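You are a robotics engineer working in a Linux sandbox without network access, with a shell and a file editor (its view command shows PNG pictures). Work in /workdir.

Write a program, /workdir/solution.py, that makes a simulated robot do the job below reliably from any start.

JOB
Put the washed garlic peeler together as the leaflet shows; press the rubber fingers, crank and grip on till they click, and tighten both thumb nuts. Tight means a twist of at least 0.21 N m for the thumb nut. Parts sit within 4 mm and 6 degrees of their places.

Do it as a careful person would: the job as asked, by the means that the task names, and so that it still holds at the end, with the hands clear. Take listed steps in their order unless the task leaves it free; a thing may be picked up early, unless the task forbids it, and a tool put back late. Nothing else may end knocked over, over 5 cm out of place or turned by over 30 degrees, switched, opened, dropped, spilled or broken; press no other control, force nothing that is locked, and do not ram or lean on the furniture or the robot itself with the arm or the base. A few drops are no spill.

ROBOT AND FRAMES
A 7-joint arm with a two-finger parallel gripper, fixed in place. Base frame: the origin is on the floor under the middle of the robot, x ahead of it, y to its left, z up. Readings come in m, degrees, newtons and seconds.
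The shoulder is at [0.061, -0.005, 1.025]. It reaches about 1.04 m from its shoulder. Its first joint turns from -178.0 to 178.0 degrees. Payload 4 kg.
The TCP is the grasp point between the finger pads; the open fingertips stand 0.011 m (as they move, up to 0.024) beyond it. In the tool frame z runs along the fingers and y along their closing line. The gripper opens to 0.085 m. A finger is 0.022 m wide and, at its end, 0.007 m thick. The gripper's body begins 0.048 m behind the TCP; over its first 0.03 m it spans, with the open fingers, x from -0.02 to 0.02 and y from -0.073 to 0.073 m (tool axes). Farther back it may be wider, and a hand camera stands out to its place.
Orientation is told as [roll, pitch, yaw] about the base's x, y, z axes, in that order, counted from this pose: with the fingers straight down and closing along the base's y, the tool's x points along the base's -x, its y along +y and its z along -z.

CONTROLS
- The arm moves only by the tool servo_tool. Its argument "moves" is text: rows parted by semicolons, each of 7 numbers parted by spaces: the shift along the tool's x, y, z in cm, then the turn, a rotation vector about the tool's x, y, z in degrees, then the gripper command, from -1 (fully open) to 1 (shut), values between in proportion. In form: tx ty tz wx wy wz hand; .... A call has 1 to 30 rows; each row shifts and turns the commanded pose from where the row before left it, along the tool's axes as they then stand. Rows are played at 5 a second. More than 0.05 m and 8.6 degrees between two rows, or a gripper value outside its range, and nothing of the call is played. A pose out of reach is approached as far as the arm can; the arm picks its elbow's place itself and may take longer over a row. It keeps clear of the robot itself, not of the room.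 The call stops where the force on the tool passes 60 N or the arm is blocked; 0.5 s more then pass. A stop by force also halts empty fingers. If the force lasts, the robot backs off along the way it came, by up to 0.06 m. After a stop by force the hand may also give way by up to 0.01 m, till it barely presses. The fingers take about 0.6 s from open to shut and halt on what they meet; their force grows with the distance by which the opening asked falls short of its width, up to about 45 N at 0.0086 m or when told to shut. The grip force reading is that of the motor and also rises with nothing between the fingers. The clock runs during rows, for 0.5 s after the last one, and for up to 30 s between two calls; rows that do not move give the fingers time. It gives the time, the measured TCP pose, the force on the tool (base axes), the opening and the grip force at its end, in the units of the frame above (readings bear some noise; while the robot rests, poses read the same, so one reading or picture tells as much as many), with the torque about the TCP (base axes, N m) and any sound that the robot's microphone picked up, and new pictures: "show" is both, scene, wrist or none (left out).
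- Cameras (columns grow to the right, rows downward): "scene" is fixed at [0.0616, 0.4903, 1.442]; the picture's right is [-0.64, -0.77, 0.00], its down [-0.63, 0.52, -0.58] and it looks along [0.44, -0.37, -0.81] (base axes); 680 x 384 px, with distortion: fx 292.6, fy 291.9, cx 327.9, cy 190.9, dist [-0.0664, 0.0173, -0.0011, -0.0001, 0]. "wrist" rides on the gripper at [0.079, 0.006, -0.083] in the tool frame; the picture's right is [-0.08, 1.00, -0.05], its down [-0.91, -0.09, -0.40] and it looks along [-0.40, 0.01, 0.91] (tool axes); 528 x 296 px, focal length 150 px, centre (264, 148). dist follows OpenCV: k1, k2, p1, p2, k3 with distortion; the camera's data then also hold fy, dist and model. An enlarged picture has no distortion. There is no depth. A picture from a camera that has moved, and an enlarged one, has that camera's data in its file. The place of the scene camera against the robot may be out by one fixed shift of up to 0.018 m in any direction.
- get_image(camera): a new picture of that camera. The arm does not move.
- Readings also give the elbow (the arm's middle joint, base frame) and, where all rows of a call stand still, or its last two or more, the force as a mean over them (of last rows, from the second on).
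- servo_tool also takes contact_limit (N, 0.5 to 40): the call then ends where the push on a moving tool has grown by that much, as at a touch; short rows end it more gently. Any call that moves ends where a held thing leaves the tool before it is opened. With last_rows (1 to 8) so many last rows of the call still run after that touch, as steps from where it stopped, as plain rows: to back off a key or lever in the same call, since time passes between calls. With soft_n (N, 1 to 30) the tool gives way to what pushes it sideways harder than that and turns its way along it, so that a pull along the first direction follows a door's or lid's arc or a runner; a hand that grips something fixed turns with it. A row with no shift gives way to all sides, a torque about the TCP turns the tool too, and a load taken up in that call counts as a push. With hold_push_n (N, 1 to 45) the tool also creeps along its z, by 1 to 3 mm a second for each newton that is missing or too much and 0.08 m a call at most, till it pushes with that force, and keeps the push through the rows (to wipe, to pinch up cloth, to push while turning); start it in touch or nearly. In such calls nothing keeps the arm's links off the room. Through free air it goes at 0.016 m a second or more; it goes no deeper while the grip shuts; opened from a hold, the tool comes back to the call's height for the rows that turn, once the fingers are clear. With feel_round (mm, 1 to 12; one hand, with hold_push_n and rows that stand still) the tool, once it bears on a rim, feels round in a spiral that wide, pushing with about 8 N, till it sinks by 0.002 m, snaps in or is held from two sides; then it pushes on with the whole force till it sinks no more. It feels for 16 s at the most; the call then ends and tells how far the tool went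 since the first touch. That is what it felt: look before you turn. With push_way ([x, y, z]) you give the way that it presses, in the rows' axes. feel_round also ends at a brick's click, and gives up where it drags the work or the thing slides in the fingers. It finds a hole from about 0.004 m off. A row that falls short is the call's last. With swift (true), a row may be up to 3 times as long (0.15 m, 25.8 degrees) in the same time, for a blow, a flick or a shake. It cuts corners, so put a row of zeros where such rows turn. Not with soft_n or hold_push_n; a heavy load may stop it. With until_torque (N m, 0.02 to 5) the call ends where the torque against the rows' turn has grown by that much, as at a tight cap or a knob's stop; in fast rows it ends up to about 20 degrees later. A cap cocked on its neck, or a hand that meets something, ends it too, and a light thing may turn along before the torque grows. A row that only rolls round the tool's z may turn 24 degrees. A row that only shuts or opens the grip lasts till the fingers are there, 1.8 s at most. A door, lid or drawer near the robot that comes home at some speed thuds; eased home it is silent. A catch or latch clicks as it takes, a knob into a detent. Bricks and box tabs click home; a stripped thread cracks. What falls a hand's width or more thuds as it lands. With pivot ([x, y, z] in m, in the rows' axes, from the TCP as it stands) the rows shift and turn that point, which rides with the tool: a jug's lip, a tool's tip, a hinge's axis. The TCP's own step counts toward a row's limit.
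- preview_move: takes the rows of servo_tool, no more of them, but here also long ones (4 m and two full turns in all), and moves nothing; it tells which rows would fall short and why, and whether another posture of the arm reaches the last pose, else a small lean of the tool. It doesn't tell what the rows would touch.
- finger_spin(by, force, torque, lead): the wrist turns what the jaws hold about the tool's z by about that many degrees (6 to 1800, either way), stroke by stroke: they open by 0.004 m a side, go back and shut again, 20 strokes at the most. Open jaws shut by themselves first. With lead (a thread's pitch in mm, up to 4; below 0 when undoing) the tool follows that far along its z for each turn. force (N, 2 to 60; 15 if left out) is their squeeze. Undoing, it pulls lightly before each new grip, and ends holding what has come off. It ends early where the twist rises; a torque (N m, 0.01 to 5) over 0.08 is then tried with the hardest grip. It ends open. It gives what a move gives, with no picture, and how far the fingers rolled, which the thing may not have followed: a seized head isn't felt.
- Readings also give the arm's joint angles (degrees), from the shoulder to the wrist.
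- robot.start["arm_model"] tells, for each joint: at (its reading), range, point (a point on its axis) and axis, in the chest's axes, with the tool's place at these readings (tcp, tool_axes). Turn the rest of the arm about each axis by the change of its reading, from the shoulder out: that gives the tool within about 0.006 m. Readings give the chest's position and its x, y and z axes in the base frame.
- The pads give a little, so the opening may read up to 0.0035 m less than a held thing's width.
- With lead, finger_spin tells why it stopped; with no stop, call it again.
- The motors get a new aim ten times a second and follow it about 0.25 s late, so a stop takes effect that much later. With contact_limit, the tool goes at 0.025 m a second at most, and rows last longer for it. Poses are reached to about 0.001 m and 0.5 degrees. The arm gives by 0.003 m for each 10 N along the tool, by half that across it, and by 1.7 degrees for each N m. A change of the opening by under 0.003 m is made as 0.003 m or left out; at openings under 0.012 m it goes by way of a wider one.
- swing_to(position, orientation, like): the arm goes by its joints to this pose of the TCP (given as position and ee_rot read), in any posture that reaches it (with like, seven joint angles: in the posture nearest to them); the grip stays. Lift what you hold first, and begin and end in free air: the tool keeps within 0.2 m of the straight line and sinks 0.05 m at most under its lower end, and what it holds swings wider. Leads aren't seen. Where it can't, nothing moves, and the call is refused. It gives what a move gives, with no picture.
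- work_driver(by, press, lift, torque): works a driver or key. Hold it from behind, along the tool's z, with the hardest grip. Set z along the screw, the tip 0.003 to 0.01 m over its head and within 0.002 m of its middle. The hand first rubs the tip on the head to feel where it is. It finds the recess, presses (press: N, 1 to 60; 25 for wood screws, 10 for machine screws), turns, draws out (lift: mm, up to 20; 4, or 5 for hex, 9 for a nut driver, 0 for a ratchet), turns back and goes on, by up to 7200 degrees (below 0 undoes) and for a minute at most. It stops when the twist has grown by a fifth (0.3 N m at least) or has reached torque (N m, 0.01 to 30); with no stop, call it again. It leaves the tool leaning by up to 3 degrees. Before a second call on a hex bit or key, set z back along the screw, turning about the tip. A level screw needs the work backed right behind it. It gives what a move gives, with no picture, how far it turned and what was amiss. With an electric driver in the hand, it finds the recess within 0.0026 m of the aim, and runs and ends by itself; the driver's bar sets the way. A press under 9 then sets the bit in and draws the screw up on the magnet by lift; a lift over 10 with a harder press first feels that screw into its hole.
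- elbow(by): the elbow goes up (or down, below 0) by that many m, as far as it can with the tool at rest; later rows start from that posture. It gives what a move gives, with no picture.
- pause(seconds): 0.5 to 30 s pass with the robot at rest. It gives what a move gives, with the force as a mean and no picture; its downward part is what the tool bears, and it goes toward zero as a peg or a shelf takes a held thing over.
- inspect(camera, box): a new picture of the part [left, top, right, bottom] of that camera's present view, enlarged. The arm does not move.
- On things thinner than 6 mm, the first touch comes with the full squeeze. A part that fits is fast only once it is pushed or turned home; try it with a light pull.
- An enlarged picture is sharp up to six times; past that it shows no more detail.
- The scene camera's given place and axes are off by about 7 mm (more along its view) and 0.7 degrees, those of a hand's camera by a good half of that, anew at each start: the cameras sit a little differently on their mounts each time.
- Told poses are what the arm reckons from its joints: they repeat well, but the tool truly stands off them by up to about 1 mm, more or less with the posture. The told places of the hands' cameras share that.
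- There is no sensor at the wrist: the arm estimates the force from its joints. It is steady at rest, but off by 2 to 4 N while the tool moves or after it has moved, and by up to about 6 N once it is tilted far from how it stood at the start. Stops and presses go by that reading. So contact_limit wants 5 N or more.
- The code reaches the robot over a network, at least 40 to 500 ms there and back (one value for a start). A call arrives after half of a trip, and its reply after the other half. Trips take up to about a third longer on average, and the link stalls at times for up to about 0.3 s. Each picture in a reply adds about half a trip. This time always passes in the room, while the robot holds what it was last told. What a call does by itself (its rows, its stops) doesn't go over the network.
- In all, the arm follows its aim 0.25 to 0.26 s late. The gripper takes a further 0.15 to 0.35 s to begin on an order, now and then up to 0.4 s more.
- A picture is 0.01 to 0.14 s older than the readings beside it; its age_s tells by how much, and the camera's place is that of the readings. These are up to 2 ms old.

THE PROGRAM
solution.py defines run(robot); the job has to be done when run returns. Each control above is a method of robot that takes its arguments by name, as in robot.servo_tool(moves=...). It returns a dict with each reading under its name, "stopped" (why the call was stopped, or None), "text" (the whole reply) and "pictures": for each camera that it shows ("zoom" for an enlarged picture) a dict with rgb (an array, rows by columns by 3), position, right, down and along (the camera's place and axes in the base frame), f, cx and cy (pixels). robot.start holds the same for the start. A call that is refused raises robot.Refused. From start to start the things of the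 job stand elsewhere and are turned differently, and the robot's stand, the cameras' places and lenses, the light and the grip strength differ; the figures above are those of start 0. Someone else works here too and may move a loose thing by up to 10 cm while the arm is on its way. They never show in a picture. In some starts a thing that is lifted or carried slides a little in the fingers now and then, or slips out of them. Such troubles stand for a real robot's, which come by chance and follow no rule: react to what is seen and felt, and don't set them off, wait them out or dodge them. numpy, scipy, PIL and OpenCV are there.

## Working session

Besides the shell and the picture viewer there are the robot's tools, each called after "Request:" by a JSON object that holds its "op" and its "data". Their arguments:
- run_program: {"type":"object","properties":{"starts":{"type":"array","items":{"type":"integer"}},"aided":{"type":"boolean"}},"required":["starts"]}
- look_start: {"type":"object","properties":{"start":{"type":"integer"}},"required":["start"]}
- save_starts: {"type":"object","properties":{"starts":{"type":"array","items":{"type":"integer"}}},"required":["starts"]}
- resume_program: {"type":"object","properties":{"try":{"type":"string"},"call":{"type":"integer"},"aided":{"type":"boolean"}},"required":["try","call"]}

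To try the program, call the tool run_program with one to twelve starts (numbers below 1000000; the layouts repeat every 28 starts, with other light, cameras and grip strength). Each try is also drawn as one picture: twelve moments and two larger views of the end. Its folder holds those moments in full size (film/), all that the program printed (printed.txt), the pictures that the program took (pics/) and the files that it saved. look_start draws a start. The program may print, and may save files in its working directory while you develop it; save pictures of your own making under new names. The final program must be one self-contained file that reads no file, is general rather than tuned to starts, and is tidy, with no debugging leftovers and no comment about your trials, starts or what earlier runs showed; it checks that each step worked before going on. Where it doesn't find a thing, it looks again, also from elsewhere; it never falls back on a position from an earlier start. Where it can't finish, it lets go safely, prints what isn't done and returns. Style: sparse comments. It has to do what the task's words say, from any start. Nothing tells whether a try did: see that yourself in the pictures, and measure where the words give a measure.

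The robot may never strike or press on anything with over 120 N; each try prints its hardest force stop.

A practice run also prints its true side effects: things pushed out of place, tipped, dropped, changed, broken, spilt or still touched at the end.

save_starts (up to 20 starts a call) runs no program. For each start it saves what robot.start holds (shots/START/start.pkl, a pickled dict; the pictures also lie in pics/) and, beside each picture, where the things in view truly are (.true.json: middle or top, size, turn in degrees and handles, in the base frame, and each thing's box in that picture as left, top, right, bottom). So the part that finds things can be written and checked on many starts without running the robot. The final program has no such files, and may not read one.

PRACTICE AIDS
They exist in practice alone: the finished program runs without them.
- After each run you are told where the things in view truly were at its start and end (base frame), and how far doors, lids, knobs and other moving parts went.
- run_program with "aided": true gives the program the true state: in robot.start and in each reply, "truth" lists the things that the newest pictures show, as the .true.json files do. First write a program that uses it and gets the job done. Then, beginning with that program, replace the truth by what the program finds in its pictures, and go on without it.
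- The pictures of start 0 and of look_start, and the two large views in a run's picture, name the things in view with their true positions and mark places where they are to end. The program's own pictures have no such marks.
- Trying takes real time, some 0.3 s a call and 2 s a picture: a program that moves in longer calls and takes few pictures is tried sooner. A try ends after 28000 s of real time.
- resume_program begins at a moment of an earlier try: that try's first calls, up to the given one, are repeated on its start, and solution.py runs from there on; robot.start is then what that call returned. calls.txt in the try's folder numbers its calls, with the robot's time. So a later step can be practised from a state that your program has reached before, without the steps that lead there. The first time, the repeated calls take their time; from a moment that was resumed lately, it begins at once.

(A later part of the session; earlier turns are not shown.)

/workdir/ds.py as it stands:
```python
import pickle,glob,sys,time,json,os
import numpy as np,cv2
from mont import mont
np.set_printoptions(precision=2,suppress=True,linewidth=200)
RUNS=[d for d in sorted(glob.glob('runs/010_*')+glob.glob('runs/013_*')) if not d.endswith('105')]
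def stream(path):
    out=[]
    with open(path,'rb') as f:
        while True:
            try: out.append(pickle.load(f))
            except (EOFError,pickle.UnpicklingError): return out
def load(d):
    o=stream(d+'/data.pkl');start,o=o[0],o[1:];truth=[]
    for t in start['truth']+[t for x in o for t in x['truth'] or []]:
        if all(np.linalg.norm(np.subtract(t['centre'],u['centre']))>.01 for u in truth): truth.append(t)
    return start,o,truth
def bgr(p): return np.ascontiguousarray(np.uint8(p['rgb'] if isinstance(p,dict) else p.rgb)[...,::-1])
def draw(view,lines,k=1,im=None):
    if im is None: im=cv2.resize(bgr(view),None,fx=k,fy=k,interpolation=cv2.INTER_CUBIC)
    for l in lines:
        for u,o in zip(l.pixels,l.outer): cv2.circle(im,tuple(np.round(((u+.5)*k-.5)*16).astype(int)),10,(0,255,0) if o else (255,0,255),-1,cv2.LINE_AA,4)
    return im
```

```bash
cd /workdir && cat src/30_view.py src/40_arm.py
```

```text
# ---------------------------------------------------------------- pictures

def tones_of(rgb):
    return cv2.transform(rgb, np.array([[1 / 3, 1 / 3, 1 / 3, 15], [1.5, -1.5, 0, 0], [-0.6, -0.6, 1.2, 0]]))


def hues_of(rgb):
    return np.log(rgb + 8) @ np.float32([[1 / 3, 1, -0.5], [1 / 3, -1, -0.5], [1 / 3, 0, 1]])


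def edge_field(tones, floor):
    """Per pixel, the edge's direction as a doubled angle; its length nears 1 on a plain edge."""
    dy, dx = np.gradient(tones, axis=(0, 1)) / tones[..., :1]
    xx, yy, xy = (np.einsum("ijk,ijk->ij", a, b) for a, b in [(dx, dx), (dy, dy), (dx, dy)])
    floor = max(4 * np.median((xx + yy)[::4, ::4]), floor ** 2)
    return np.dstack([xx - yy, 2 * xy]) / (xx + yy + np.float32(floor))[..., None]


class View:
    """A picture with its camera."""

    def __init__(self, picture, mount_error=None):
        axes = np.c_[picture["right"], picture["down"], picture["along"]]
        self.told = Pose(np.array(picture["position"], float), Rotation.from_matrix(axes).as_matrix())
        self.camera = self.told @ mount_error if mount_error else self.told
        self.rgb = cv2.GaussianBlur(np.float32(picture["rgb"]), (0, 0), 0.7)
        self.tones = tones_of(self.rgb)
        self.f, self.centre = picture["f"], np.array([picture["cx"], picture["cy"]]) - 0.5
        self.size = np.array(self.rgb.shape[1::-1])
        self.tool, self.width, self.hand, self.fields = None, None, [], {}

    def edge_field(self, blur):
        if blur not in self.fields:
            self.fields[blur] = edge_field(cv2.GaussianBlur(self.tones, (0, 0), blur), 0.02 / blur)
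        return self.fields[blur]

    def project(self, points, camera=None):
        q = (camera or self.camera).inv @ points
        return self.centre + self.f * q[..., :2] / np.maximum(q[..., 2:], 1e-4)

    def rays(self, pixels):
        q = (np.asarray(pixels) - self.centre) / self.f
        return np.concatenate([q, np.ones_like(q[..., :1])], -1) @ self.camera.R.T

    def on_plane(self, pixels, z):
        rays = self.rays(pixels)
        return self.camera.p + rays * ((z - self.camera.p[2]) / np.minimum(rays[..., 2:], -1e-3))

    def shows(self, pixels, margin=3):
        return np.all((pixels >= margin) & (pixels < self.size - 1 - margin), -1)

    def sees(self, points, things=()):
        """Which points are in the picture, and hidden neither by the hand nor by one of the things."""
        seen, ways = self.shows(self.project(points)), unit(self.camera.p - points)
        for thing in [*things, *self.hand]:
            near = norm(cross(thing.middle - points, ways)) < np.hypot(thing.kind.radius, thing.kind.height / 2)
            for solid in thing.kind.solids if near.any() and not thing.kind.clear else ():
                near &= seen
                seen[near] = ~solid.crossings(thing.pose.inv @ points[near], ways[near] @ thing.pose.R)[0]
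        return seen

    def pixel_size(self, point):
        return max((self.camera.inv @ point)[2], 0.03) / self.f

    def from_above(self, corner, cell, shape):
        """The picture laid flat on a level grid, and where it covers that grid."""
        lens = np.array([[self.f, 0, self.centre[0]], [0, self.f, self.centre[1]], Z])
        warp = lens @ self.camera.R.T @ np.c_[X * cell, Y * cell, corner - self.camera.p]
        flags = cv2.INTER_LINEAR | cv2.WARP_INVERSE_MAP
        inner = np.pad(np.ones(self.size[::-1] - 4, np.float32), 2)
        return (cv2.warpPerspective(self.rgb, warp, shape[::-1], flags=flags, borderMode=cv2.BORDER_REPLICATE),
                cv2.warpPerspective(inner, warp, shape[::-1], flags=flags))

    def sample(self, image, pixels):
        pixels = np.asarray(pixels, np.float32)
        return cv2.remap(image, pixels[..., 0], pixels[..., 1], cv2.INTER_LINEAR, borderMode=cv2.BORDER_REPLICATE)


@dataclass
class Contour:
    """The visible edges of a shape: points in its own frame, their pixels and outward normals."""
    points: np.ndarray
    pixels: np.ndarray
    normals: np.ndarray
    outer: np.ndarray

    def __getitem__(self, keep):
        return Contour(self.points[keep], self.pixels[keep], self.normals[keep], self.outer[keep])

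    def __len__(self):
        return len(self.points)

    def lonely(self, gap=3.5):
        """Which points have no second edge running close beside them."""
        pairs = cKDTree(self.pixels).query_pairs(gap + 0.5, output_type="ndarray")
        (a, b), (m, n) = self.pixels[pairs.T], self.normals[pairs.T]
        across = abs(np.sum((a - b) * m, 1))
        beside = (across > 0.8) & (norm(a - b) ** 2 - across ** 2 < 4) & (abs(np.sum(m * n, 1)) > 0.9)
        return ~np.isin(np.arange(len(self)), pairs[beside])


def contour(view, solids, pose, blockers=(), spacing=3.0):
    eye = pose.inv @ view.camera.p
    step = spacing * view.pixel_size(pose.p)
    points, tangents, normals, rim = (
        np.concatenate(c) for c in zip(*(e for s in solids for e in s.edges(eye, step))))
    pixels = view.project(pose @ points)
    lifted = points + normals * 0.12 * MM
    seen, ways = view.shows(pixels), unit(eye - lifted)
    for solid in solids:
        ahead, behind = solid.crossings(lifted, ways)
        seen &= ~ahead
        rim &= ~behind & ~ahead
    if blockers is not None:
        seen[seen] = view.sees(pose @ (lifted + ways * 0.5 * MM)[seen], blockers)
    along = unit(view.project(pose @ (points + tangents * 1e-5)) - pixels)
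    across = np.c_[along[:, 1], -along[:, 0]]
    across[np.sum(across * (view.project(pose @ lifted) - pixels), 1) < 0] *= -1
    return Contour(points, pixels, across, rim)[seen]


def outline(view, things, blockers=()):
    """The plain edges of some things, with their points in the base frame."""
    parts = []
    for thing in things:
        others = [other for other in [*things, *blockers] if other is not thing]
        line = contour(view, thing.kind.solids, thing.pose, others)
        parts.append((thing.pose @ line.points, line.pixels, line.normals, line.outer))
    line = Contour(*map(np.concatenate, zip(*parts)))
    return line[line.outer | line.lonely()]


def agreement(view, line, shifts, blur):
    """How well the picture's edges run along the contour, for each shift of it and each point."""
    nx, ny = line.normals.T
    field = view.sample(view.edge_field(blur), line.pixels + shifts[:, None])
    return field[..., 0] * (nx * nx - ny * ny) + field[..., 1] * 2 * nx * ny


def best_shift(view, line, reach):
    stride = 1 + int(reach / 14)
    steps = np.arange(-(reach // stride), reach // stride + 1) * stride
    shifts = np.dstack(np.meshgrid(steps, steps)).reshape(-1, 2)
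    scores = agreement(view, line[::1 + len(line) // 160], shifts, 0.4 + 0.6 * stride).mean(1)
    best = np.argmax(scores - 0.03 * norm(shifts) / reach)
    return shifts[best], scores[best]


def find_edges(view, line, reach):
    """For each contour point: how far out along its normal the likeliest edge lies, and how plain it is."""
    t = np.arange(-reach - 1.5, reach + 1.75, 0.5)
    side = np.c_[-line.normals[:, 1], line.normals[:, 0]][:, None]
    grid = line.pixels[:, None] + line.normals[:, None] * t[:, None]
    tones = sum(view.sample(view.tones, grid + side * k) for k in (-1.3, 0, 1.3)) / 3
    slope = norm(ndimage.gaussian_filter1d(tones, 1.2, axis=1, order=1, mode="nearest"))
    slope *= 2 / tones[..., 0].mean(1, keepdims=True)
    left, mid, right, t = slope[:, 2:-4], slope[:, 3:-3], slope[:, 4:-2], t[3:-3]
    worth = np.where((mid >= left) & (mid > right), np.sqrt(mid), 0) * np.exp(-(t / reach) ** 2)
    rows, best = np.arange(len(mid)), worth.argmax(1)
    left, mid, right = left[rows, best], mid[rows, best], right[rows, best]
    offset = t[best] + 0.25 * np.clip((right - left) / np.maximum(2 * mid - left - right, 1e-9), -1, 1)
    return offset, np.clip((mid - 0.012) / 0.04, 0, 1) * (worth[rows, best] > 0)


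def solve(misses, x, weights, width, prior):
    """A few robust Gauss-Newton steps; prior holds the weights that keep x near zero."""
    x = np.array(x, float)
    miss = misses(x)
    slopes = np.stack([(misses(x + e * 1e-3) - miss) / 1e-3 for e in np.eye(len(x))], 1)
    step = np.zeros_like(x)
    for _ in range(5):
        w = weights / (1 + ((miss + slopes @ step) / width) ** 2) ** 2
        step = -np.linalg.solve(slopes.T @ (slopes * w[:, None]) + np.diag(prior), slopes.T @ (w * miss) + prior * x)
    return x + step


def fit(views, things, frame, play, slide=0.0, blockers=()):
    """The motion that lays the edges of the things, as one body, on those in the pictures.

    play: by how many mm and degrees they are likely to be off, along and about the frame's axes."""
    def motion_of(x):
        return frame @ Pose(x[:3] * MM, turn(x[3:])) @ frame.inv

    def misses(x):
        change = motion_of(x) @ motion.inv
        return np.concatenate([np.sum(line.normals * (view.project(change @ line.points) - found), 1)
                               for view, line, found, _ in seen])

    x = np.zeros(6)
    for stage, reach in enumerate([6, 4, 3, 2, 2] if slide else [3, 2]):
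        seen, motion = [], motion_of(x)
        for view in views:
            size = view.pixel_size(frame.p)
            line = outline(view, [thing.carried(motion) for thing in things], blockers)
            if len(line) < 8:
                continue
            if stage == 0 and slide > 2 * size:
                line.pixels += best_shift(view, line, int(slide / size))[0]
            offset, weight = find_edges(view, line, np.clip(4 * MM / size, 2, reach))
            weight *= np.where(line.outer, 1, 0.5) * min(1, 150 / len(line))
            seen.append((view, line, line.pixels + line.normals * offset[:, None], weight))
        if seen:
            x = solve(misses, x, np.concatenate([s[-1] for s in seen]), reach / 2, 1 / (np.square(play) + 1e-6))
    return motion_of(x)


# ---------------------------------------------------------------- the arm

WIDEST = 85 * MM
STIFFNESS = 3.3 / MM


def fingertip(width):
    """How far the fingertips stand beyond the TCP at this opening."""
    half = width / MM / 2
    return (np.sqrt(57.15 ** 2 - (half - 4.9) ** 2) - 31.85 + 0.018 * half) * MM


def pointing_down(yaw):
    return turn(Z * yaw) @ np.diag([1.0, -1.0, -1.0])


def blend(a, b, share):
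    return Pose(a.p + (b.p - a.p) * share, a.R @ turn(turn_of(a.R.T @ b.R) * share))


def line(a, b, step=0.048):
    count = int(max(norm(b.p - a.p) / step, norm(turn_of(a.R.T @ b.R)) / 8.5)) + 1
    return [blend(a, b, (k + 1) / count) for k in range(count)]


class Arm:
    def __init__(self, robot):
        self.robot, self.sounds = robot, ""
        model, start = robot.start["arm_model"], robot.start
        chest = Pose(np.array(start["chest position"]), np.array(start["chest axes"]).T)
        joints, tcp = chest @ model["point"], chest @ model["tcp"]
        self.shoulder = np.r_[joints[0, :2], joints[1, 2]]
        self.upper, self.fore, self.hand = norm(np.diff([joints[1], joints[3], joints[5], tcp], axis=0))
        self.read(start)
        self.aim, self.opening = self.pose, WIDEST
        self.first_pose = Pose(tcp, Rotation.from_matrix(chest.R @ np.array(model["tool_axes"]).T).as_matrix())

    def read(self, reply):
        rotation = Rotation.from_euler("xyz", reply["ee_rot"], degrees=True).as_matrix()
        self.pose = Pose(np.array(reply["position"]), rotation @ pointing_down(180))
        self.width, self.joints = reply["grip_width"], reply["joint angles"]
        self.force = np.array(reply["force"])
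        self.sounds += str(reply.get("heard", ""))
        return reply["stopped"] or ("out of reach" in reply["text"] and "out of reach")

    def command(self, control, **arguments):
        """Runs a control that moves the tool by itself; tells why it stopped, if it did."""
        stop = self.read(getattr(self.robot, control)(**arguments))
        self.aim = self.pose
        return stop

    def rows(self, poses):
        grip = np.clip(1 - 2 * self.opening / WIDEST, -1, 1)
        steps = [a.inv @ b for a, b in zip([self.aim, *poses], poses)]
        return "; ".join(" ".join(f"{v:.4f}" for v in [*s.p * 100, *turn_of(s.R), grip]) for s in steps)

    def follow(self, poses, **options):
        for first in range(0, len(poses), 30):
            part = poses[first:first + 30]
            stop = self.command("servo_tool", moves=self.rows(part), **options)
            if stop:
                return stop
            if norm(self.pose.p - part[-1].p) < 1.5 * MM:
                self.aim = blend(part[-1], self.pose, 0.3)
        return None

    def go(self, goal, step=0.048, **options):
        return self.follow(line(self.aim, goal, step), **options)

    def feel_to(self, goal, force=8, careful=0.0):
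        """Goes till it touches: slowly over the first, careful stretch and over the last few millimetres."""
        length = norm(goal.p - self.aim.p) + 1e-9
        first = blend(self.aim, goal, min(1, careful / length))
        last = blend(self.aim, goal, min(1, max(careful, length - 5 * MM) / length))
        poses = line(self.aim, first, 2 * MM) + line(first, last, 5 * MM) + line(last, goal, 2 * MM)
        return self.follow(poses, contact_limit=force)

    def grip(self, opening):
        self.opening = opening
        self.follow([self.aim])

    def bearing(self, point):
        return heading(point - self.shoulder)

    def wrist(self, pose):
        return pose.p - pose.axis * self.hand - self.shoulder

    def strain(self, pose):
        """Below 1 where the arm, with its elbow up, holds the pose clear of its joints' limits."""
        wrist = self.wrist(pose)
        span = norm(wrist)
        longest = self.upper + self.fore
        stretch = max((span - longest + 0.06) / 0.046, (0.32 - span) / 0.055, (0.26 - norm(wrist[:2])) / 0.08)
        if stretch >= 1:
            return stretch
        side = unit(cross(Z, wrist))
        corner = np.degrees(np.arccos((span ** 2 + self.fore ** 2 - self.upper ** 2) / (2 * span * self.fore)))
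        forearm = turn(side * corner) @ unit(wrist)
        bend = between(forearm, pose.axis)
        roll = abs(heading([pose.axis @ cross(side, forearm), pose.axis @ side]))
        return max(0, stretch, (bend - 95) / 18, (35 - bend) / 23, (roll - 70) / 40)

    def eased(self, pose):
        """The pose, leant as far as the arm needs to reach it."""
        axis = cross(level(self.bearing(pose.p)), Z) * np.sign(norm(self.wrist(pose)) - 0.5)
        for angle in range(0, 60, 2):
            leant = Pose(pose.p, turn(axis * angle) @ pose.R)
            if 0.262 < norm(self.wrist(leant)) < self.upper + self.fore - 0.012:
                break
        return leant

    def attitude(self, pose):
        """The tool's lean and its spin, both counted from the arm's own bearing."""
        axes = turn(-Z * self.bearing(pose.p)) @ pose.R
        lean = aligning(-Z, axes[:, 2])
        return np.r_[turn_of(lean), heading((lean.T @ axes)[:, 0])]

    def crossing(self, goal, height):
        """Poses from above the tool to above the goal, with the last joint kept off its stops."""
        first, last = self.attitude(self.aim), self.attitude(goal)
        first[3] = self.joints[6] + wrap(first[3] - self.joints[6])
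        a, b = (np.r_[q.p[:2], max(q.p[2], height)] - self.shoulder for q in (self.aim, goal))
        swing = norm(last - first + [0, 0, 0, wrap(heading(b) - heading(a))])
        poses = []
        for t in np.linspace(0, 1, int(max(norm(b - a) / 0.042, swing / 7.5)) + 2):
            p, attitude = a + (b - a) * t, first + (last - first) * t
            p[:2] *= max(1, min(0.32, norm(a[:2]) * (1 - t) + norm(b[:2]) * t) / norm(p[:2]))
            axes = turn(Z * heading(p)) @ turn(attitude[:3]) @ pointing_down(attitude[3])
            poses.append(Pose(p + self.shoulder, axes))
        return poses

    def route(self, goal, height):
        across = self.crossing(goal, height)
        corners = [self.eased(q) for q in line(self.aim, across[0]) + across[1:] + line(across[-1], goal)]
        moves = [(a, b) for a, b in zip([self.aim, *corners], corners)
                 if norm(a.p - b.p) > 1e-5 or not np.allclose(a.R, b.R)]
        return [q for a, b in moves for q in line(a, b, 0.049)]

    def untangle(self, bearing, height):
        """Swings into the plain elbow-up posture if the arm has left it."""
        for radius in 0.5, 0.45, 0.54:
            _, pitch, twist, _, roll, bend, _ = self.joints
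            if pitch > -15 and abs(twist) < 110 and abs(roll) < 130 and bend > 0:
                return
            home = Pose(np.r_[(self.shoulder + level(bearing) * radius)[:2], height], pointing_down(bearing))
            self.follow(self.route(home, height))
            try:
                self.command("swing_to", position=home.p.tolist(), orientation=[0, 0, float(wrap(bearing + 180))],
                             like=[float(bearing), 25, 0, 65, 0, 90, 0])
            except self.robot.Refused:
                continue
```

```bash
cd /workdir && cat src/50_eyes.py src/55_find.py
```

```text
# ---------------------------------------------------------------- the hand and its camera

def hand_boxes(width):
    """The gripper as boxes (x, y and z ranges in the tool frame); the two pads come first."""
    y, tip = width / MM / 2, fingertip(width) / MM
    halves = [[(-11, 11), (y, y + 7), (tip - 38, tip)],
              [(-8, 8), (y + 7, y + 14), (tip - 38, tip - 6)],
              [(-18, 18), (y + 1, y + 15), (tip - 56, tip - 38)],
              [(-14, 14), (y + 7, y + 31), (-48, tip - 50)],
              [(-20, 20), (0, 58 + 0.36 * y), (-80, -46)]]
    boxes = [[x, sorted(np.multiply(span, side)), z] for x, span, z in halves for side in (1, -1)]
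    return MM * np.array(boxes + [[(-38, 38), (-55, 55), (-110, -78)], [(-53, 95), (-25, 25), (-125, -80)],
                                  [(-47, 78), (-47, 47), (-190, -110)], [(-48, 48), (-48, 48), (-330, -190)]])


def corners(boxes):
    return np.array([[x, y, z] for xs, ys, zs in boxes for x in xs for y in ys for z in zs])


def lowest(boxes, tool):
    return tool.p[2] + (boxes * tool.R[2][:, None]).min(2).sum(1).min()


def gaps(boxes, tool, cloud, far=0.025):
    """For each box, how far it stays from the nearest point."""
    points = tool.inv @ cloud[cloud[:, 2] > lowest(boxes, tool) - far]
    for k in 1, 0, 2:
        points = points[(points[:, k] > boxes[:, k].min() - far) & (points[:, k] < boxes[:, k].max() + far)]
    out = np.maximum(0, np.maximum(boxes[..., 0] - points[:, None], points[:, None] - boxes[..., 1]))
    return np.sqrt(np.einsum("ijk,ijk->ij", out, out).min(0, initial=far ** 2))


@cache
def jaws_kind(millimetres):
    boxes = hand_boxes(millimetres * MM)[:10] + [-1.2 * MM, 1.2 * MM]
    return Kind("jaws", BLACK, [Prism(rectangle(*x, *y), *z) for x, y, z in boxes])


def pad_solids(width):
    """The two pads with their rounded ends, in the frame PAD_FRAME of the tool."""
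    y, tip = width / MM / 2 + 0.14, fingertip(width) / MM
    corner = level(np.linspace(0, 90, 7))[:, :2] * 5 + [6, tip - 5]
    outline = np.r_[[[11, tip - 37]], corner, (corner * [-1, 1])[::-1], [[-11, tip - 37]]]
    return [Prism(outline, y, y + 6.55, scale=MM), Prism(outline, -y - 6.55, -y, scale=MM)]


PAD_FRAME = Pose(np.zeros(3), np.c_[X, Z, -Y])


def find_plate(view, table):
    """The green base plate's rough pose, or None."""
    r, g, b = cv2.GaussianBlur(view.rgb, (0, 0), 0.8).transpose(2, 0, 1)
    green = (g - r) / (r + g + b + 30) * (g > 0.9 * b)
    best, pose = 0.6, None
    for limit in 0.0, 0.03, 0.07, 0.12:
        for border in cv2.findContours(np.uint8(green > limit), cv2.RETR_LIST, cv2.CHAIN_APPROX_NONE)[0]:
            if len(border) < 40:
                continue
            points = np.float32(view.on_plane(border[:, 0], table + PLATE_EDGE * MM)[:, :2])
            middle, sides, angle = cv2.minAreaRect(points)
            short, long = np.sort(sides) + 1e-6
            score = cv2.contourArea(points) / short / long - abs(np.log(long / 0.19)) - abs(np.log(short / 0.134))
            if score > best:
                best, pose = score, upright([*middle, table], angle + 90 * (sides[1] > sides[0]))
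    return pose


def calibrate(plate_views, pad_views, base):
    """Fits the camera's seat on the hand, the plate's pose and the size of the parts, all together."""
    def unpack(x):
        return Pose(x[:3] * MM, turn(x[3:6])), upright(base.p + x[6:9] * MM, base.yaw + x[9]), (0.96 + x[10] / 100) * MM

    def misses(x):
        error, pose, scale = unpack(x)
        out = []
        for view, points, normals, found, _ in seen:
            places = view.tool @ (PAD_FRAME @ points) if view in pad_views else pose @ (points * scale)
            out.append(np.sum(normals * (view.project(places, view.told @ error) - found), 1))
        return np.concatenate(out)

    x = np.zeros(11)
    for stage, (slide, reach) in enumerate([(60, 14), (20, 8), (0, 4), (0, 2), (20, 5), (8, 3), (0, 2.5), (0, 2)]):
        error, pose, scale = unpack(x)
        seen = []
        for view in plate_views + pad_views * (stage >= 4):
            view.camera = view.told @ error
            if view in pad_views:
                line = contour(view, pad_solids(view.width), view.tool @ PAD_FRAME, blockers=None)
                _, along, across = line.points.T - [[0], [fingertip(view.width)], [0]]
                line = line[line.outer & (along > -30 * MM) & ((abs(across) < view.width / 2 + 2 * MM) | (along > -9 * MM))]
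                points = line.points
            else:
                line = contour(view, [Prism(PLATE, 0, PLATE_EDGE, scale=scale)], pose, spacing=5)
                line = line[line.outer & (line.points[:, 2] > 0.99 * PLATE_EDGE * scale)]
                points = line.points / scale
            if len(line) < 20:
                continue
            if slide:
                line.pixels += best_shift(view, line, slide)[0]
            offset, weight = find_edges(view, line, reach)
            seen.append((view, points, line.normals, line.pixels + line.normals * offset[:, None], weight))
        if len(seen) < 3:
            raise Trouble("the base isn't seen well enough")
        x = solve(misses, x, np.concatenate([s[-1] for s in seen]), reach / 2, [0.05] * 3 + [3] * 3 + [1e-3] * 5)
    return *unpack(x), np.mean(abs(misses(x)) < 1)


class Eyes:
    def __init__(self, robot, arm):
        self.robot, self.arm = robot, arm
        self.lens = View(robot.start["pictures"]["wrist"])
        self.mount, self.error = arm.first_pose.inv @ self.lens.told, upright([0, 0, 0])

    def with_hand(self, view, tool):
        view.tool, view.width = tool, self.arm.width
        view.hand = [Thing(jaws_kind(round(view.width / MM)), tool)]
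        return view

    def imagine(self, tool):
        """What the camera would cover with the tool at this pose."""
        view = copy(self.lens)
        view.camera = tool @ self.mount @ self.error
        return self.with_hand(view, tool)

    def zoom(self, box):
        reply = self.robot.inspect(camera="wrist", box=[int(v) for v in box])
        view = View(reply["pictures"]["zoom"], self.error)
        return self.with_hand(view, view.told @ self.mount.inv)

    def overview(self):
        return self.zoom(np.tile(self.lens.size, 2) * [0.197, 0, 0.803, 0.61])

    def look(self, points, margin=0.012):
        view = self.imagine(self.arm.pose)
        pixels, pad = view.project(points), margin / view.pixel_size(points.mean(0))
        low = np.clip(pixels.min(0) - pad, 0, view.size - 30)
        return self.zoom([*low, *np.clip(pixels.max(0) + pad + 1, low + 30, view.size)])


# ---------------------------------------------------------------- finding things

CELL = 2 * MM


def correlate(image, kernel):
    return cv2.filter2D(image, -1, np.float32(kernel), borderType=cv2.BORDER_CONSTANT)


def plainness(view, line, size):
    blur = 0.5 if size > 0.9 * MM else 1.0 if size > 0.35 * MM else 1.6
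    return agreement(view, line, np.zeros((1, 2)), blur)[0] if len(line) else np.zeros(0)


def peg_turn(view, rotor, fingers, blockers):
    """By how much the rotor has turned, give or take a sixth of a turn."""
    pegs = replace(rotor, kind=replace(rotor.kind, solids=rotor.kind.solids[1:]))
    size = view.pixel_size(rotor.pose.p)

    def support(angle):
        line = outline(view, [thing.carried(about(rotor.pose.p, angle)) for thing in [pegs, *fingers]], blockers)
        return plainness(view, line, size).sum() / (len(line) + 20)

    rough = max(range(-30, 30, 3), key=support)
    return max(rough + np.arange(0, 360, 60), key=lambda angle: support(angle) - 0.02 * (angle != rough))


@cache
def stencils(kind, tip):
    """How the resting part looks from above: its outline's height and, by yaw, its edges and its fill."""
    points = kind.resting(turn(Y * tip)) @ np.concatenate([s.surface(0.7 * MM) for s in kind.solids])
    half = 2 * int(norm(points[:, :2]).max() / CELL) + 14
    tops = np.zeros((2 * half + 1,) * 2, np.float32)
    np.maximum.at(tops, tuple(np.round(points[:, 1::-1] / MM).astype(int).T + half), points[:, 2] + 1e-6)
    shape = ndimage.binary_closing(tops > 0)
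    result = []
    for yaw in spread(0, 180, min(24, 0.6 / kind.radius)) if tip or kind.period >= 180 else [0]:
        turned = cv2.warpAffine(np.float32(shape), cv2.getRotationMatrix2D((half, half), -yaw, 1), shape.shape)
        fill = cv2.GaussianBlur(turned, (0, 0), 1.2)[::2, ::2]
        dy, dx = np.gradient(fill)
        edge = np.hypot(dx, dy) + 1e-9
        around = ndimage.binary_dilation(fill > 0.5, iterations=5) & (fill < 0.02)
        result.append((yaw, (dx * dx - dy * dy) / edge / edge.sum(), 2 * dx * dy / edge / edge.sum(),
                       fill / fill.sum() - around / around.sum()))
    return np.median(tops[shape ^ ndimage.binary_erosion(shape)]), result


class Finder:
    """Finds and judges parts by their edges, and by their colour in the light that falls on the table."""

    def __init__(self, views, base):
        ring = base.p + level(np.arange(0, 360, 3.0)) * np.array([0.13, 0.15, 0.17])[:, None, None]
        rgb = [view.sample(view.rgb, view.project(ring))[view.shows(view.project(ring))] for view in views]
        self.cast = np.median(hues_of(np.concatenate(rgb)), 0) - WOOD[0]

    def likeness(self, hues, colour):
        mean, stray = np.float32(colour)
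        mean += self.cast * (1 if colour is WOOD else np.array([0.5, 0.7, 0.25]))
        off = (hues - mean) / stray
        return 1 / (1 + (np.einsum("...k,...k", off, off) / 5) ** 2)

    def rate(self, views, thing, blockers=(), on_table=False):
        """From 0 to 1, how plainly the pictures show the thing where it is said to be; None if they can't."""
        points = thing.points[::1 + len(thing.kind.points) // 150]
        scores, weights = [], []
        for view in views:
            seen = view.sees(points, blockers)
            line = outline(view, [thing], blockers) if seen.any() else []
            if len(line) < 8:
                continue
            size = view.pixel_size(thing.middle)
            score = max(0, np.average(plainness(view, line, size), weights=0.4 + line.outer))
            inside = hues_of(view.sample(view.rgb, view.project(points[seen])[None]))
            score *= min(1, 0.3 + 0.3 * thing.kind.clear + self.likeness(inside, thing.kind.colour).mean())
            if on_table and line.outer.any():
                outside = view.sample(view.rgb, (line.pixels + line.normals * 9 * MM / size)[None, line.outer])
                score *= min(1, 0.4 + 1.5 * self.likeness(hues_of(outside), WOOD).mean())
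            scores.append(score)
            weights.append(seen.mean() ** 2 / size)
        return np.average(scores, weights=weights) if scores else None

    def candidates(self, views, kinds, low, high, z, blockers=(), every_way=False, on_table=True):
        """The likeliest places of such parts on a level surface, best first."""
        cells = grid(low, high, CELL, z)
        masks = [np.kron(view.sees(cells[::4, ::4].reshape(-1, 3) + Z * 0.01, blockers).reshape(cells[::4, ::4].shape[:2]),
                         np.ones((4, 4), np.float32))[:len(cells), :cells.shape[1]] for view in views]
        found = []
        for kind, tip in [(k, t) for k in kinds for t in k.tips[:None if every_way else 1]]:
            height, shapes = stencils(kind, tip)
            layers, weight = np.zeros((*cells.shape[:2], 4), np.float32), np.full(cells.shape[:2], 0.5, np.float32)
            for view, mask in zip(views, masks):
                rgb, shown = view.from_above(cells[0, 0] + Z * height, CELL, mask.shape)
                hues = hues_of(rgb)
                layers += (mask * shown)[..., None] * np.dstack([
                    edge_field(tones_of(rgb), 0.035), self.likeness(hues, kind.colour), self.likeness(hues, WOOD)])
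                weight += mask * shown
            *layers, wood = (layers / weight[..., None]).transpose(2, 0, 1)
            best, yaws = np.full_like(wood, -1), np.zeros_like(wood)
            for yaw, *kernels in shapes:
                score = sum(correlate(layer, kernel) for layer, kernel in zip(layers, kernels))
                yaws[score > best] = yaw
                best = np.maximum(best, score)
            if on_table:
                best *= np.minimum(1, 4 * cv2.blur(wood, (len(shapes[0][1]) + 10,) * 2))
            for _ in range(kind.count + 2):
                peak = np.unravel_index(best.argmax(), best.shape)
                thing = Thing(kind, upright(cells[peak], yaws[peak]) @ kind.resting(turn(Y * tip)))
                cv2.circle(best, tuple(map(int, peak[::-1])), int(kind.radius / CELL) // 2 + 6, -1, -1)
                found.append(self.settle(views, thing, blockers, on_table=on_table))
        return sorted(found, key=lambda thing: -thing.score)

    def settle(self, views, thing, blockers=(), slide=0.0, on_table=True):
        """Fits a resting thing to the pictures, both ways round if it has two ends."""
        views = [view for view in views if view.shows(view.project(thing.middle), -20)]
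        play = [10, 10, 0.3, 0, 0.5 * thing.lying, 15 * bool(thing.lying or thing.kind.period)]

        def fitted(start, slide):
            frame = upright(start.middle, heading(start.pose.axis))
            result = start.carried(fit(views, [start], frame, play, slide, blockers))
            return replace(result, score=self.rate(views, result, blockers, on_table) or 0)

        thing = fitted(thing, slide)
        if thing.lying or thing.kind.period == 360:
            return max(thing, fitted(thing.turned(180), min(slide, 4 * MM)), key=lambda t: t.score)
        return thing

    def leaflet(self, views, shoulder, bearing, table):
        """The leaning board: paper within its edges and table beside them."""
        lean = Pose(np.zeros(3), turn(X * 60))
        hues = [hues_of(view.rgb) for view in views]
        papers = [self.likeness(h, PAPER) - self.likeness(h, WOOD) for h in hues]
        run = np.linspace(0.04, 0.96, 8)[:, None]
        edge = lean @ np.r_[(run - 0.5) * X, run * Y * 0.4 - X / 2, run * Y * 0.4 + X / 2]
        out = lean @ np.repeat([-Y, -X, X], len(run), 0)

        def scores(guesses, gap):
            x, y, yaw, width = guesses.T[..., None, None]
            total, count = 0, 30
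            local = np.concatenate([edge * width - out * gap, edge * width + out * gap], 1)
            along, back = level(yaw[..., 0]), level(yaw[..., 0] + 90)
            points = x * X + y * Y + local[..., :1] * along + local[..., 1:2] * back + (local[..., 2:] + table) * Z
            for view, paper in zip(views, papers):
                pixels = view.project(points)
                inner, outer = np.split(view.sample(paper, pixels), 2, 1)
                shown = np.logical_and(*np.split(view.shows(pixels), 2, 1))
                total, count = total + ((inner - outer) * shown).sum(1), count + shown.sum(1)
            return total / count

        r, a, yaw = (v.ravel() for v in np.meshgrid(np.arange(0.45, 1.0, 0.025), bearing + np.arange(-50, 50, 2.5),
                                                    np.arange(-60, 61, 8)))
        guesses = np.c_[(shoulder + level(a) * r[:, None])[:, :2], a + yaw - 90, np.full_like(r, 0.42)]
        chance = np.random.default_rng(0)
        for gap in 0.025, 0.02, 0.014, 0.01, 0.007, 0.005, 0.004:
            best = guesses[np.argsort(-scores(guesses, gap))[:20]]
            guesses = np.repeat(best, 60, 0) + chance.normal(size=(1200, 4)) * [0.5, 0.5, 130, 0.5] * gap
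            guesses[:, 3] = np.clip(guesses[:, 3], 0.36, 0.48)
        x, y, yaw, width = best[0]
        return Thing(leaflet_kind(width), upright([x, y, table], yaw) @ lean, scores(best[:1], 0.006)[0])


def overlap(a, b):
    return norm((a.middle - b.middle)[:2]) < 0.7 * max(a.kind.radius, b.kind.radius, 20 * MM)
```

```bash
cd /workdir && cat src/60_bench.py src/70_plan.py t_plan.py
```

```text
# ---------------------------------------------------------------- what lies where

WORK_DEPTH = 0.283  # rough guess of the table's depth under the shoulder, good only for aiming the first pictures
LOOKOUT = 0.36
SEEN = 0.42


def ring(point, radius):
    return point + level(np.arange(0, 360, 30.0)) * radius


class Bench:
    """Knows what lies where, keeps that up to date by looking, and moves the hand clear of it."""

    def __init__(self, robot):
        self.robot, self.arm = robot, Arm(robot)
        self.eyes = Eyes(robot, self.arm)
        self.table = self.arm.shoulder[2] - WORK_DEPTH
        self.loose, self.built, self.boards, self.mistakes = [], [], [], []
        self.held = None

    def others(self, *things):
        return [other for other in self.loose + self.built + self.boards if other not in things]

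    def cloud(self, *without):
        return np.concatenate([np.zeros((0, 3)), *(thing.points for thing in self.others(*without))])

    def part(self, name):
        return next(thing for thing in self.built if thing.kind.name == name)

    def missing(self):
        have = [thing.kind for thing in [*self.loose, *self.built, self.held] if thing]
        return [kind for kind in self.kinds.values() if have.count(kind) < kind.count]

    def travel(self, goal):
        """Up, across and down; a long way leads over everything, as things may have been moved."""
        arm, cloud, boxes = self.arm, self.cloud(), hand_boxes(max(self.arm.width, self.arm.opening))
        if self.held:
            boxes = np.r_[boxes, [np.c_[self.held.points.min(0), self.held.points.max(0)]]]
        else:
            arm.untangle(arm.bearing(goal.p), self.table + LOOKOUT)
        floor = self.table
        if norm((goal.p - arm.pose.p)[:2]) > 0.13:
            floor = max((thing.points[:, 2].max() for thing in self.loose + self.built), default=np.inf)
        for height in self.table + np.arange(0.06, LOOKOUT + 0.01, 0.02):
            poses = map(arm.eased, arm.crossing(goal, height)) if height > floor else [None]
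            if all(q and lowest(boxes, q) > floor + 0.02 and gaps(boxes, q, cloud).min() > 0.018 for q in poses):
                break
        stop = arm.follow(arm.route(goal, height) + [arm.eased(goal)])
        if stop:
            raise Trouble(f"the arm was stopped on its way: {stop}")

    def lookout(self, bearing, radius, lean=0):
        place = np.r_[(self.arm.shoulder + level(bearing) * radius)[:2], self.table + LOOKOUT]
        self.travel(Pose(place, turn(Z * bearing) @ turn(-Y * lean) @ pointing_down(0)))

    def tour(self, bearing, spread=1.0):
        """Stops at places from which the whole table is seen."""
        side = spread * (1 if wrap(self.arm.bearing(self.arm.pose.p) - bearing) < 0 else -1)
        for radius, angle, lean in (0.35, -42, 0), (0.35, 0, 0), (0.35, 42, 0), (0.55, 28, 20), (0.55, 0, 20), (0.55, -28, 20):
            yield self.lookout(bearing + angle * side, radius, lean)

    def spot_base(self):
        for bearing in None, 0, 50, -50, 100, -100:
            if bearing is not None:
                self.lookout(bearing, 0.45, 15)
            for camera in "scene", "wrist":
                base = find_plate(View(self.robot.get_image(camera=camera)["pictures"][camera]), self.table)
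                if base and norm(base.p - self.arm.shoulder) < 1:
                    return base
        raise Trouble("the base isn't found")

    def get_bearings(self):
        """Calibrates the camera on the base and the jaws, which gives the table's height too, and finds all things."""
        base, eyes = self.spot_base(), self.eyes
        bearing = self.arm.bearing(base.p)
        views, plates, pads = [], [], []
        for _ in self.tour(bearing):
            views.append(eyes.overview())
            plates.append(eyes.look(ring(base.p, 0.14)))
        guesses = [guess for guess in (find_plate(view, self.table) for view in views) if guess] or [base]
        base = min(guesses, key=lambda a: sum(norm(a.p - b.p) for b in guesses))
        for spin, self.arm.opening in (-120, WIDEST), (0, 0.05), (120, 0.018):
            self.travel(Pose(base.p + Z * 0.18, pointing_down(bearing + spin)))
            plates.append(eyes.look(ring(base.p, 0.13)))
            pads.append(eyes.look(self.arm.pose @ corners(hand_boxes(self.arm.width)[:2]), 0.006))
        eyes.error, base, self.scale, quality = calibrate(plates, pads, base)
        if quality < 0.7:
            raise Trouble("the pictures of the base don't agree")
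        for view in views:
            view.camera = view.told @ eyes.error
        self.table, self.kinds, self.finder = base.p[2], make_kinds(self.scale), Finder(views, base)
        self.built = [Thing(self.kinds["base"], base)]
        self.take_stock(views)
        self.known_table = cv2.convexHull(np.float32([thing.middle[:2] for thing in self.loose + self.built]))

    def take_stock(self, views):
        bearing = self.arm.bearing(self.built[0].middle)
        leaflet = self.finder.leaflet(views, self.arm.shoulder, bearing, self.table)
        self.boards, self.loose = [leaflet] if leaflet.score > 0.5 else self.boards, []
        fan = np.concatenate([self.arm.shoulder + level(bearing + np.arange(-70, 71, 10)) * r for r in (0.15, 0.97)])
        self.collect(views, fan, every_way=False)
        self.collect(views, fan, every_way=True)

    def collect(self, views, area, every_way):
        """Adds the missing parts that the pictures show within the area."""
        if not self.missing():
            return
        for thing in self.finder.candidates(views, self.missing(), area.min(0), area.max(0), self.table,
                                            self.built + self.boards, every_way):
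            taken = self.loose + [other for other in self.mistakes if other.kind is thing.kind]
            if thing.score > SEEN and thing.kind in self.missing() and not any(overlap(thing, t) for t in taken):
                self.loose.append(thing)

    def review(self, place):
        """Checks from where the hand is that things round a place still lie there; finds those that were moved."""
        view = self.eyes.look(ring(place, 0.17))
        for thing in [t for t in self.loose if norm(t.middle - place) < 0.17 + t.kind.radius]:
            others = self.others(thing)
            if view.sees(thing.points[::9], others).mean() > 0.7 and (self.finder.rate([view], thing, others) or 0) < 0.3:
                self.loose.remove(thing)
        self.collect([view], ring(place, 0.25), every_way=True)

    def search(self, place):
        """Looks for missing parts round a place, and then over the whole table."""
        bearing, radius = self.arm.bearing(place), norm((place - self.arm.shoulder)[:2])
        place, views = np.r_[place[:2], self.table], []
        for side in -1, 1:
            self.lookout(bearing + side * 6 / radius, np.clip(radius - 0.1, 0.33, 0.6), 20 * (radius > 0.4))
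            views.append(self.eyes.look(ring(place, 0.2)))
        self.collect(views, ring(place, 0.3), every_way=True)
        for spread in 1.3, 0.7:
            if self.missing():
                self.take_stock([self.eyes.overview() for _ in self.tour(self.arm.bearing(self.built[0].middle), spread)])

    def examine(self, thing):
        """A close look at a loose thing; tells whether it is there."""
        view = self.eyes.look(thing.points)
        found = self.finder.settle([view], thing, self.others(thing), slide=8 * MM, on_table=False)
        thing.pose, thing.score = found.pose, found.score
        return found.score > SEEN

    def free_spots(self, thing):
        """A few bare places on the table within easy reach, with their costs."""
        hull = self.known_table[:, 0]
        cells = grid(hull.min(0), hull.max(0), 0.015, self.table).reshape(-1, 3)
        inside = np.array([cv2.pointPolygonTest(self.known_table, tuple(cell[:2]), True) for cell in cells])
        room = cKDTree(self.cloud(thing)[::3, :2]).query(cells[:, :2], distance_upper_bound=0.2)[0] - thing.kind.radius
        costs = (np.maximum(0, 0.07 - room) / 0.03) ** 2 + np.maximum(0, 0.04 - inside) / 0.04
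        costs += ((norm((cells - self.arm.shoulder)[:, :2]) - 0.47) / 0.16) ** 4 + norm(cells - thing.middle) / 0.25
        costs[(inside < 0) | (room < 0.012)] = np.inf
        spots = []
        while len(spots) < 3 and np.isfinite(costs.min()):
            spots.append((costs.min(), cells[costs.argmin()]))
            costs[norm(cells - spots[-1][1]) < 0.07] = np.inf
        return spots


# ---------------------------------------------------------------- planning grasps

SLACK = 14 * MM
STEEPEST = 61


@dataclass
class Grasp:
    """A tool pose, the width between the jaws there, and the thing's pose in the tool frame."""
    tool: Pose
    width: float
    hold: Pose


def pad_reach(R, way, width):
    """How far the rounded pads stand out from the TCP in that direction."""
    x, _, z = way @ R
    return (fingertip(width) - 5 * MM) * z + 6 * MM * abs(x) + 5 * MM * np.hypot(x, z)


def grasps(thing):
    """Yields the ways to take a resting thing, with their costs. The jaws always close on the level."""
    kind, pose = thing.kind, thing.pose
    foot = np.r_[thing.middle[:2], thing.points[:, 2].min() + 1.5 * MM]

    def over(point, R, width):
        p = point - R[:, 2] * (fingertip(width) - 7 * MM)
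        return Pose(np.r_[p[:2], point[2] + pad_reach(R, -Z, width)], R)

    for pitch in 0, 15, -15, 30, -30, 38, -38, 45, -45, 52, -52, 60, -60:
        cost = abs(pitch) / 30 * (1 if pitch > 0 else 1.5)
        if thing.lying:
            for twist, quarter in product((0, 15, -15), range(4)):
                lined_up = thing.turned(twist).pose
                R = pointing_down(heading(lined_up.axis) + 90 * quarter) @ turn(Y * pitch)
                width = kind.height if quarter % 2 else kind.width
                tool = over(foot + Z * max(0, kind.radius - 11 * MM), R, width)
                if quarter % 2 == 0:
                    ahead = (lined_up @ kind.handle - tool.p) @ lined_up.axis + pad_reach(R, -lined_up.axis, width)
                    tool = tool.moved(lined_up.axis * ahead)
                yield cost / 2 + abs(twist) / 6 + quarter % 2, Grasp(tool, width, tool.inv @ lined_up)
        elif abs(pitch) <= 45:
            for yaw in range(0, 360, 15):
                R = pointing_down(pose.yaw * bool(kind.period) + yaw) @ turn(Y * pitch)
                points = [pose @ kind.handle if pose.tilt < 45 else foot]
                if kind.name == "drum":
                    points = [pose.p + Z * kind.handle[2] + R[:, 1] * kind.handle[1] * side for side in (1, -1)]
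                for point in points:
                    tool = over(point, R, kind.width)
                    x, y, _ = tool.inv @ thing.middle if kind.period == 360 else (0, 0, 0)
                    yield cost + (abs(y) + max(x, 0) / 2) / 0.025, Grasp(tool, kind.width, tool.inv @ pose)


class Planner:
    def __init__(self, bench):
        self.bench, self.arm, self.failed = bench, bench.arm, []

    def effort(self, tool):
        strain = max(self.arm.strain(tool), (abs(self.arm.attitude(tool)[3]) - 70) / 95)
        again = sum(norm(tool.p - q.p) < 0.03 and norm(turn_of(tool.R.T @ q.R)) < 20 for q in self.failed)
        return 3 * strain ** 2 + 4 * again if strain < 1 else np.inf

    def crowding(self, tool, width, cloud):
        boxes = hand_boxes(width)
        boxes[:2, 2, 1] -= 2.5 * MM
        if lowest(boxes[6:], tool) < self.bench.table + 8 * MM:
            return np.inf
        wrist = self.arm.wrist(tool)
        high = cloud[cloud[:, 2] > self.arm.shoulder[2] + min(wrist[2], 0) - 0.06] - self.arm.shoulder
        if (norm(high - np.clip(high @ wrist / (wrist @ wrist), 0, 1)[:, None] * wrist) < 0.06).any():
            return np.inf
        room = gaps(boxes, tool, cloud)
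        wanted = np.where(np.arange(len(room)) < 6, 10, 20) * MM
        return 4 * np.sum(np.maximum(0, 1 - room / wanted) ** 2) if room.min() > 1.2 * MM else np.inf

    def destination(self, held, width, goals, cloud, limit=np.inf):
        """The cheapest of the goals for a thing that is held so: its cost and pose."""
        best, options = (np.inf, None), []
        for cost, goal, rise in goals(held):
            tool = goal @ held.pose.inv
            options.append((cost + self.effort(tool.moved(Z * rise)), goal, tool))
        for cost, goal, tool in sorted(options, key=lambda option: option[0]):
            if cost >= min(best[0], limit):
                break
            best = min(best, (cost + self.crowding(tool, width + 8 * MM, cloud), goal), key=lambda option: option[0])
        return best

    def grasp(self, thing, goals):
        """The best grasp with which the thing can also be set down at one of the goals, or None."""
        cloud, own = self.bench.cloud(thing), thing.points[thing.kind.points[:, 2] > thing.kind.handle[2]]
        options = []
        for cost, grasp in grasps(thing):
            if next(goals(Thing(thing.kind, grasp.hold)), None):
                options.append((cost + self.effort(grasp.tool), grasp))
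        best, choice, tried = np.inf, None, 0
        for cost, grasp in sorted(options, key=lambda option: option[0]):
            if cost + 0.1 * tried >= best:
                break
            pads = grasp.tool @ (Z * fingertip(grasp.width))
            beyond = own[norm((own - pads)[:, :2]) > 0.04]
            cost += self.crowding(grasp.tool, grasp.width + SLACK, np.r_[cloud, beyond])
            if cost < best:
                cost += self.destination(Thing(thing.kind, grasp.hold), grasp.width, goals, cloud, best - cost)[0]
                tried += 1
            if cost < best:
                best, choice, tried = cost, grasp, 0
        return choice

    def table_goals(self, thing):
        """Goals on the bare table: upright, or else lying so that it can be stood up next."""
        spots = self.bench.free_spots(thing)

        def goals(held):
            axis = held.pose.axis
            ways_up = [(0, axis)]
            if thing.pose.tilt > 45 and abs(axis[2]) < 0.9:
                ways_up.append((8, unit(axis * axis[2] - Z)))
            for extra, up in ways_up:
                lean = between(up, -Z)
                rest = held.kind.resting(aligning(up, Z) @ held.pose.R)
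                for (cost, spot), yaw in product(spots * int(lean < STEEPEST), range(0, 360, 20)):
                    goal = upright(spot, yaw) @ rest
                    yield cost + extra + (lean / 45) ** 2 + 5 * abs(goal.axis @ level(self.arm.bearing(spot))), goal, 0

        return goals


from ds import *
for f in sorted(glob.glob('src/[0-9]*.py')): exec(compile(open(f).read(),f,'exec'))
CAL=pickle.load(open('cal2.pkl','rb'));FO=pickle.load(open('found.pkl','rb'));LE=pickle.load(open('leaf.pkl','rb'))
for d in [RUNS[int(k)] for k in sys.argv[1:]] or RUNS:
    class R: start=pickle.load(open(d+'/data.pkl','rb'))
    job=Job(R);b=job.bench;Ep,ER,bp,bR,s=CAL[d];b.scale=s;b.table=bp[2];b.kinds=make_kinds(s);b.built=[Thing(b.kinds['base'],Pose(bp,bR))]
    b.loose=[Thing(b.kinds[n],Pose(p,Rm),sc) for n,p,Rm,sc in FO[d] if sc>.42]
    if not d.endswith('113'): b.boards=[Thing(leaflet_kind(LE[d][0]),Pose(*LE[d][1:]))]
    b.known_table=cv2.convexHull(np.float32([t.middle[:2] for t in b.loose+b.built]));t0=time.time();out=''
    for seat in STEPS:
        ts=[t for t in b.loose if t.kind.name==seat.name];out+=' '+seat.name[:2]+':';goal=None
        if ts:
            t=ts[0]
            for k in range(4):
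                g=job.planner.grasp(t,job.seat_goals(seat)) or job.planner.grasp(t,job.planner.table_goals(t));b.loose.remove(t)
                if not g: out+='NONE(r%.2f)'%norm((t.middle-job.arm.shoulder)[:2]);break
                b.held=Thing(t.kind,g.hold);job.held_width=g.width;out+='%d'%round(180-g.tool.tilt)
                c,goal=job.planner.destination(b.held,g.width,job.seat_goals(seat),b.cloud())
                if goal: out+='(%.0f)'%c;break
                goal=job.best_goal(job.planner.table_goals(t));t=Thing(t.kind,goal);b.loose.append(t);out+='_' if t.lying else '^'
        b.built.append(Thing(b.kinds[seat.name],goal if goal and goal.p[2]>b.table+.01 else upright(job.place_of(seat),b.built[0].pose.yaw)))
    print(d[-3:],'%.0fs'%(time.time()-t0),out,flush=True)
```

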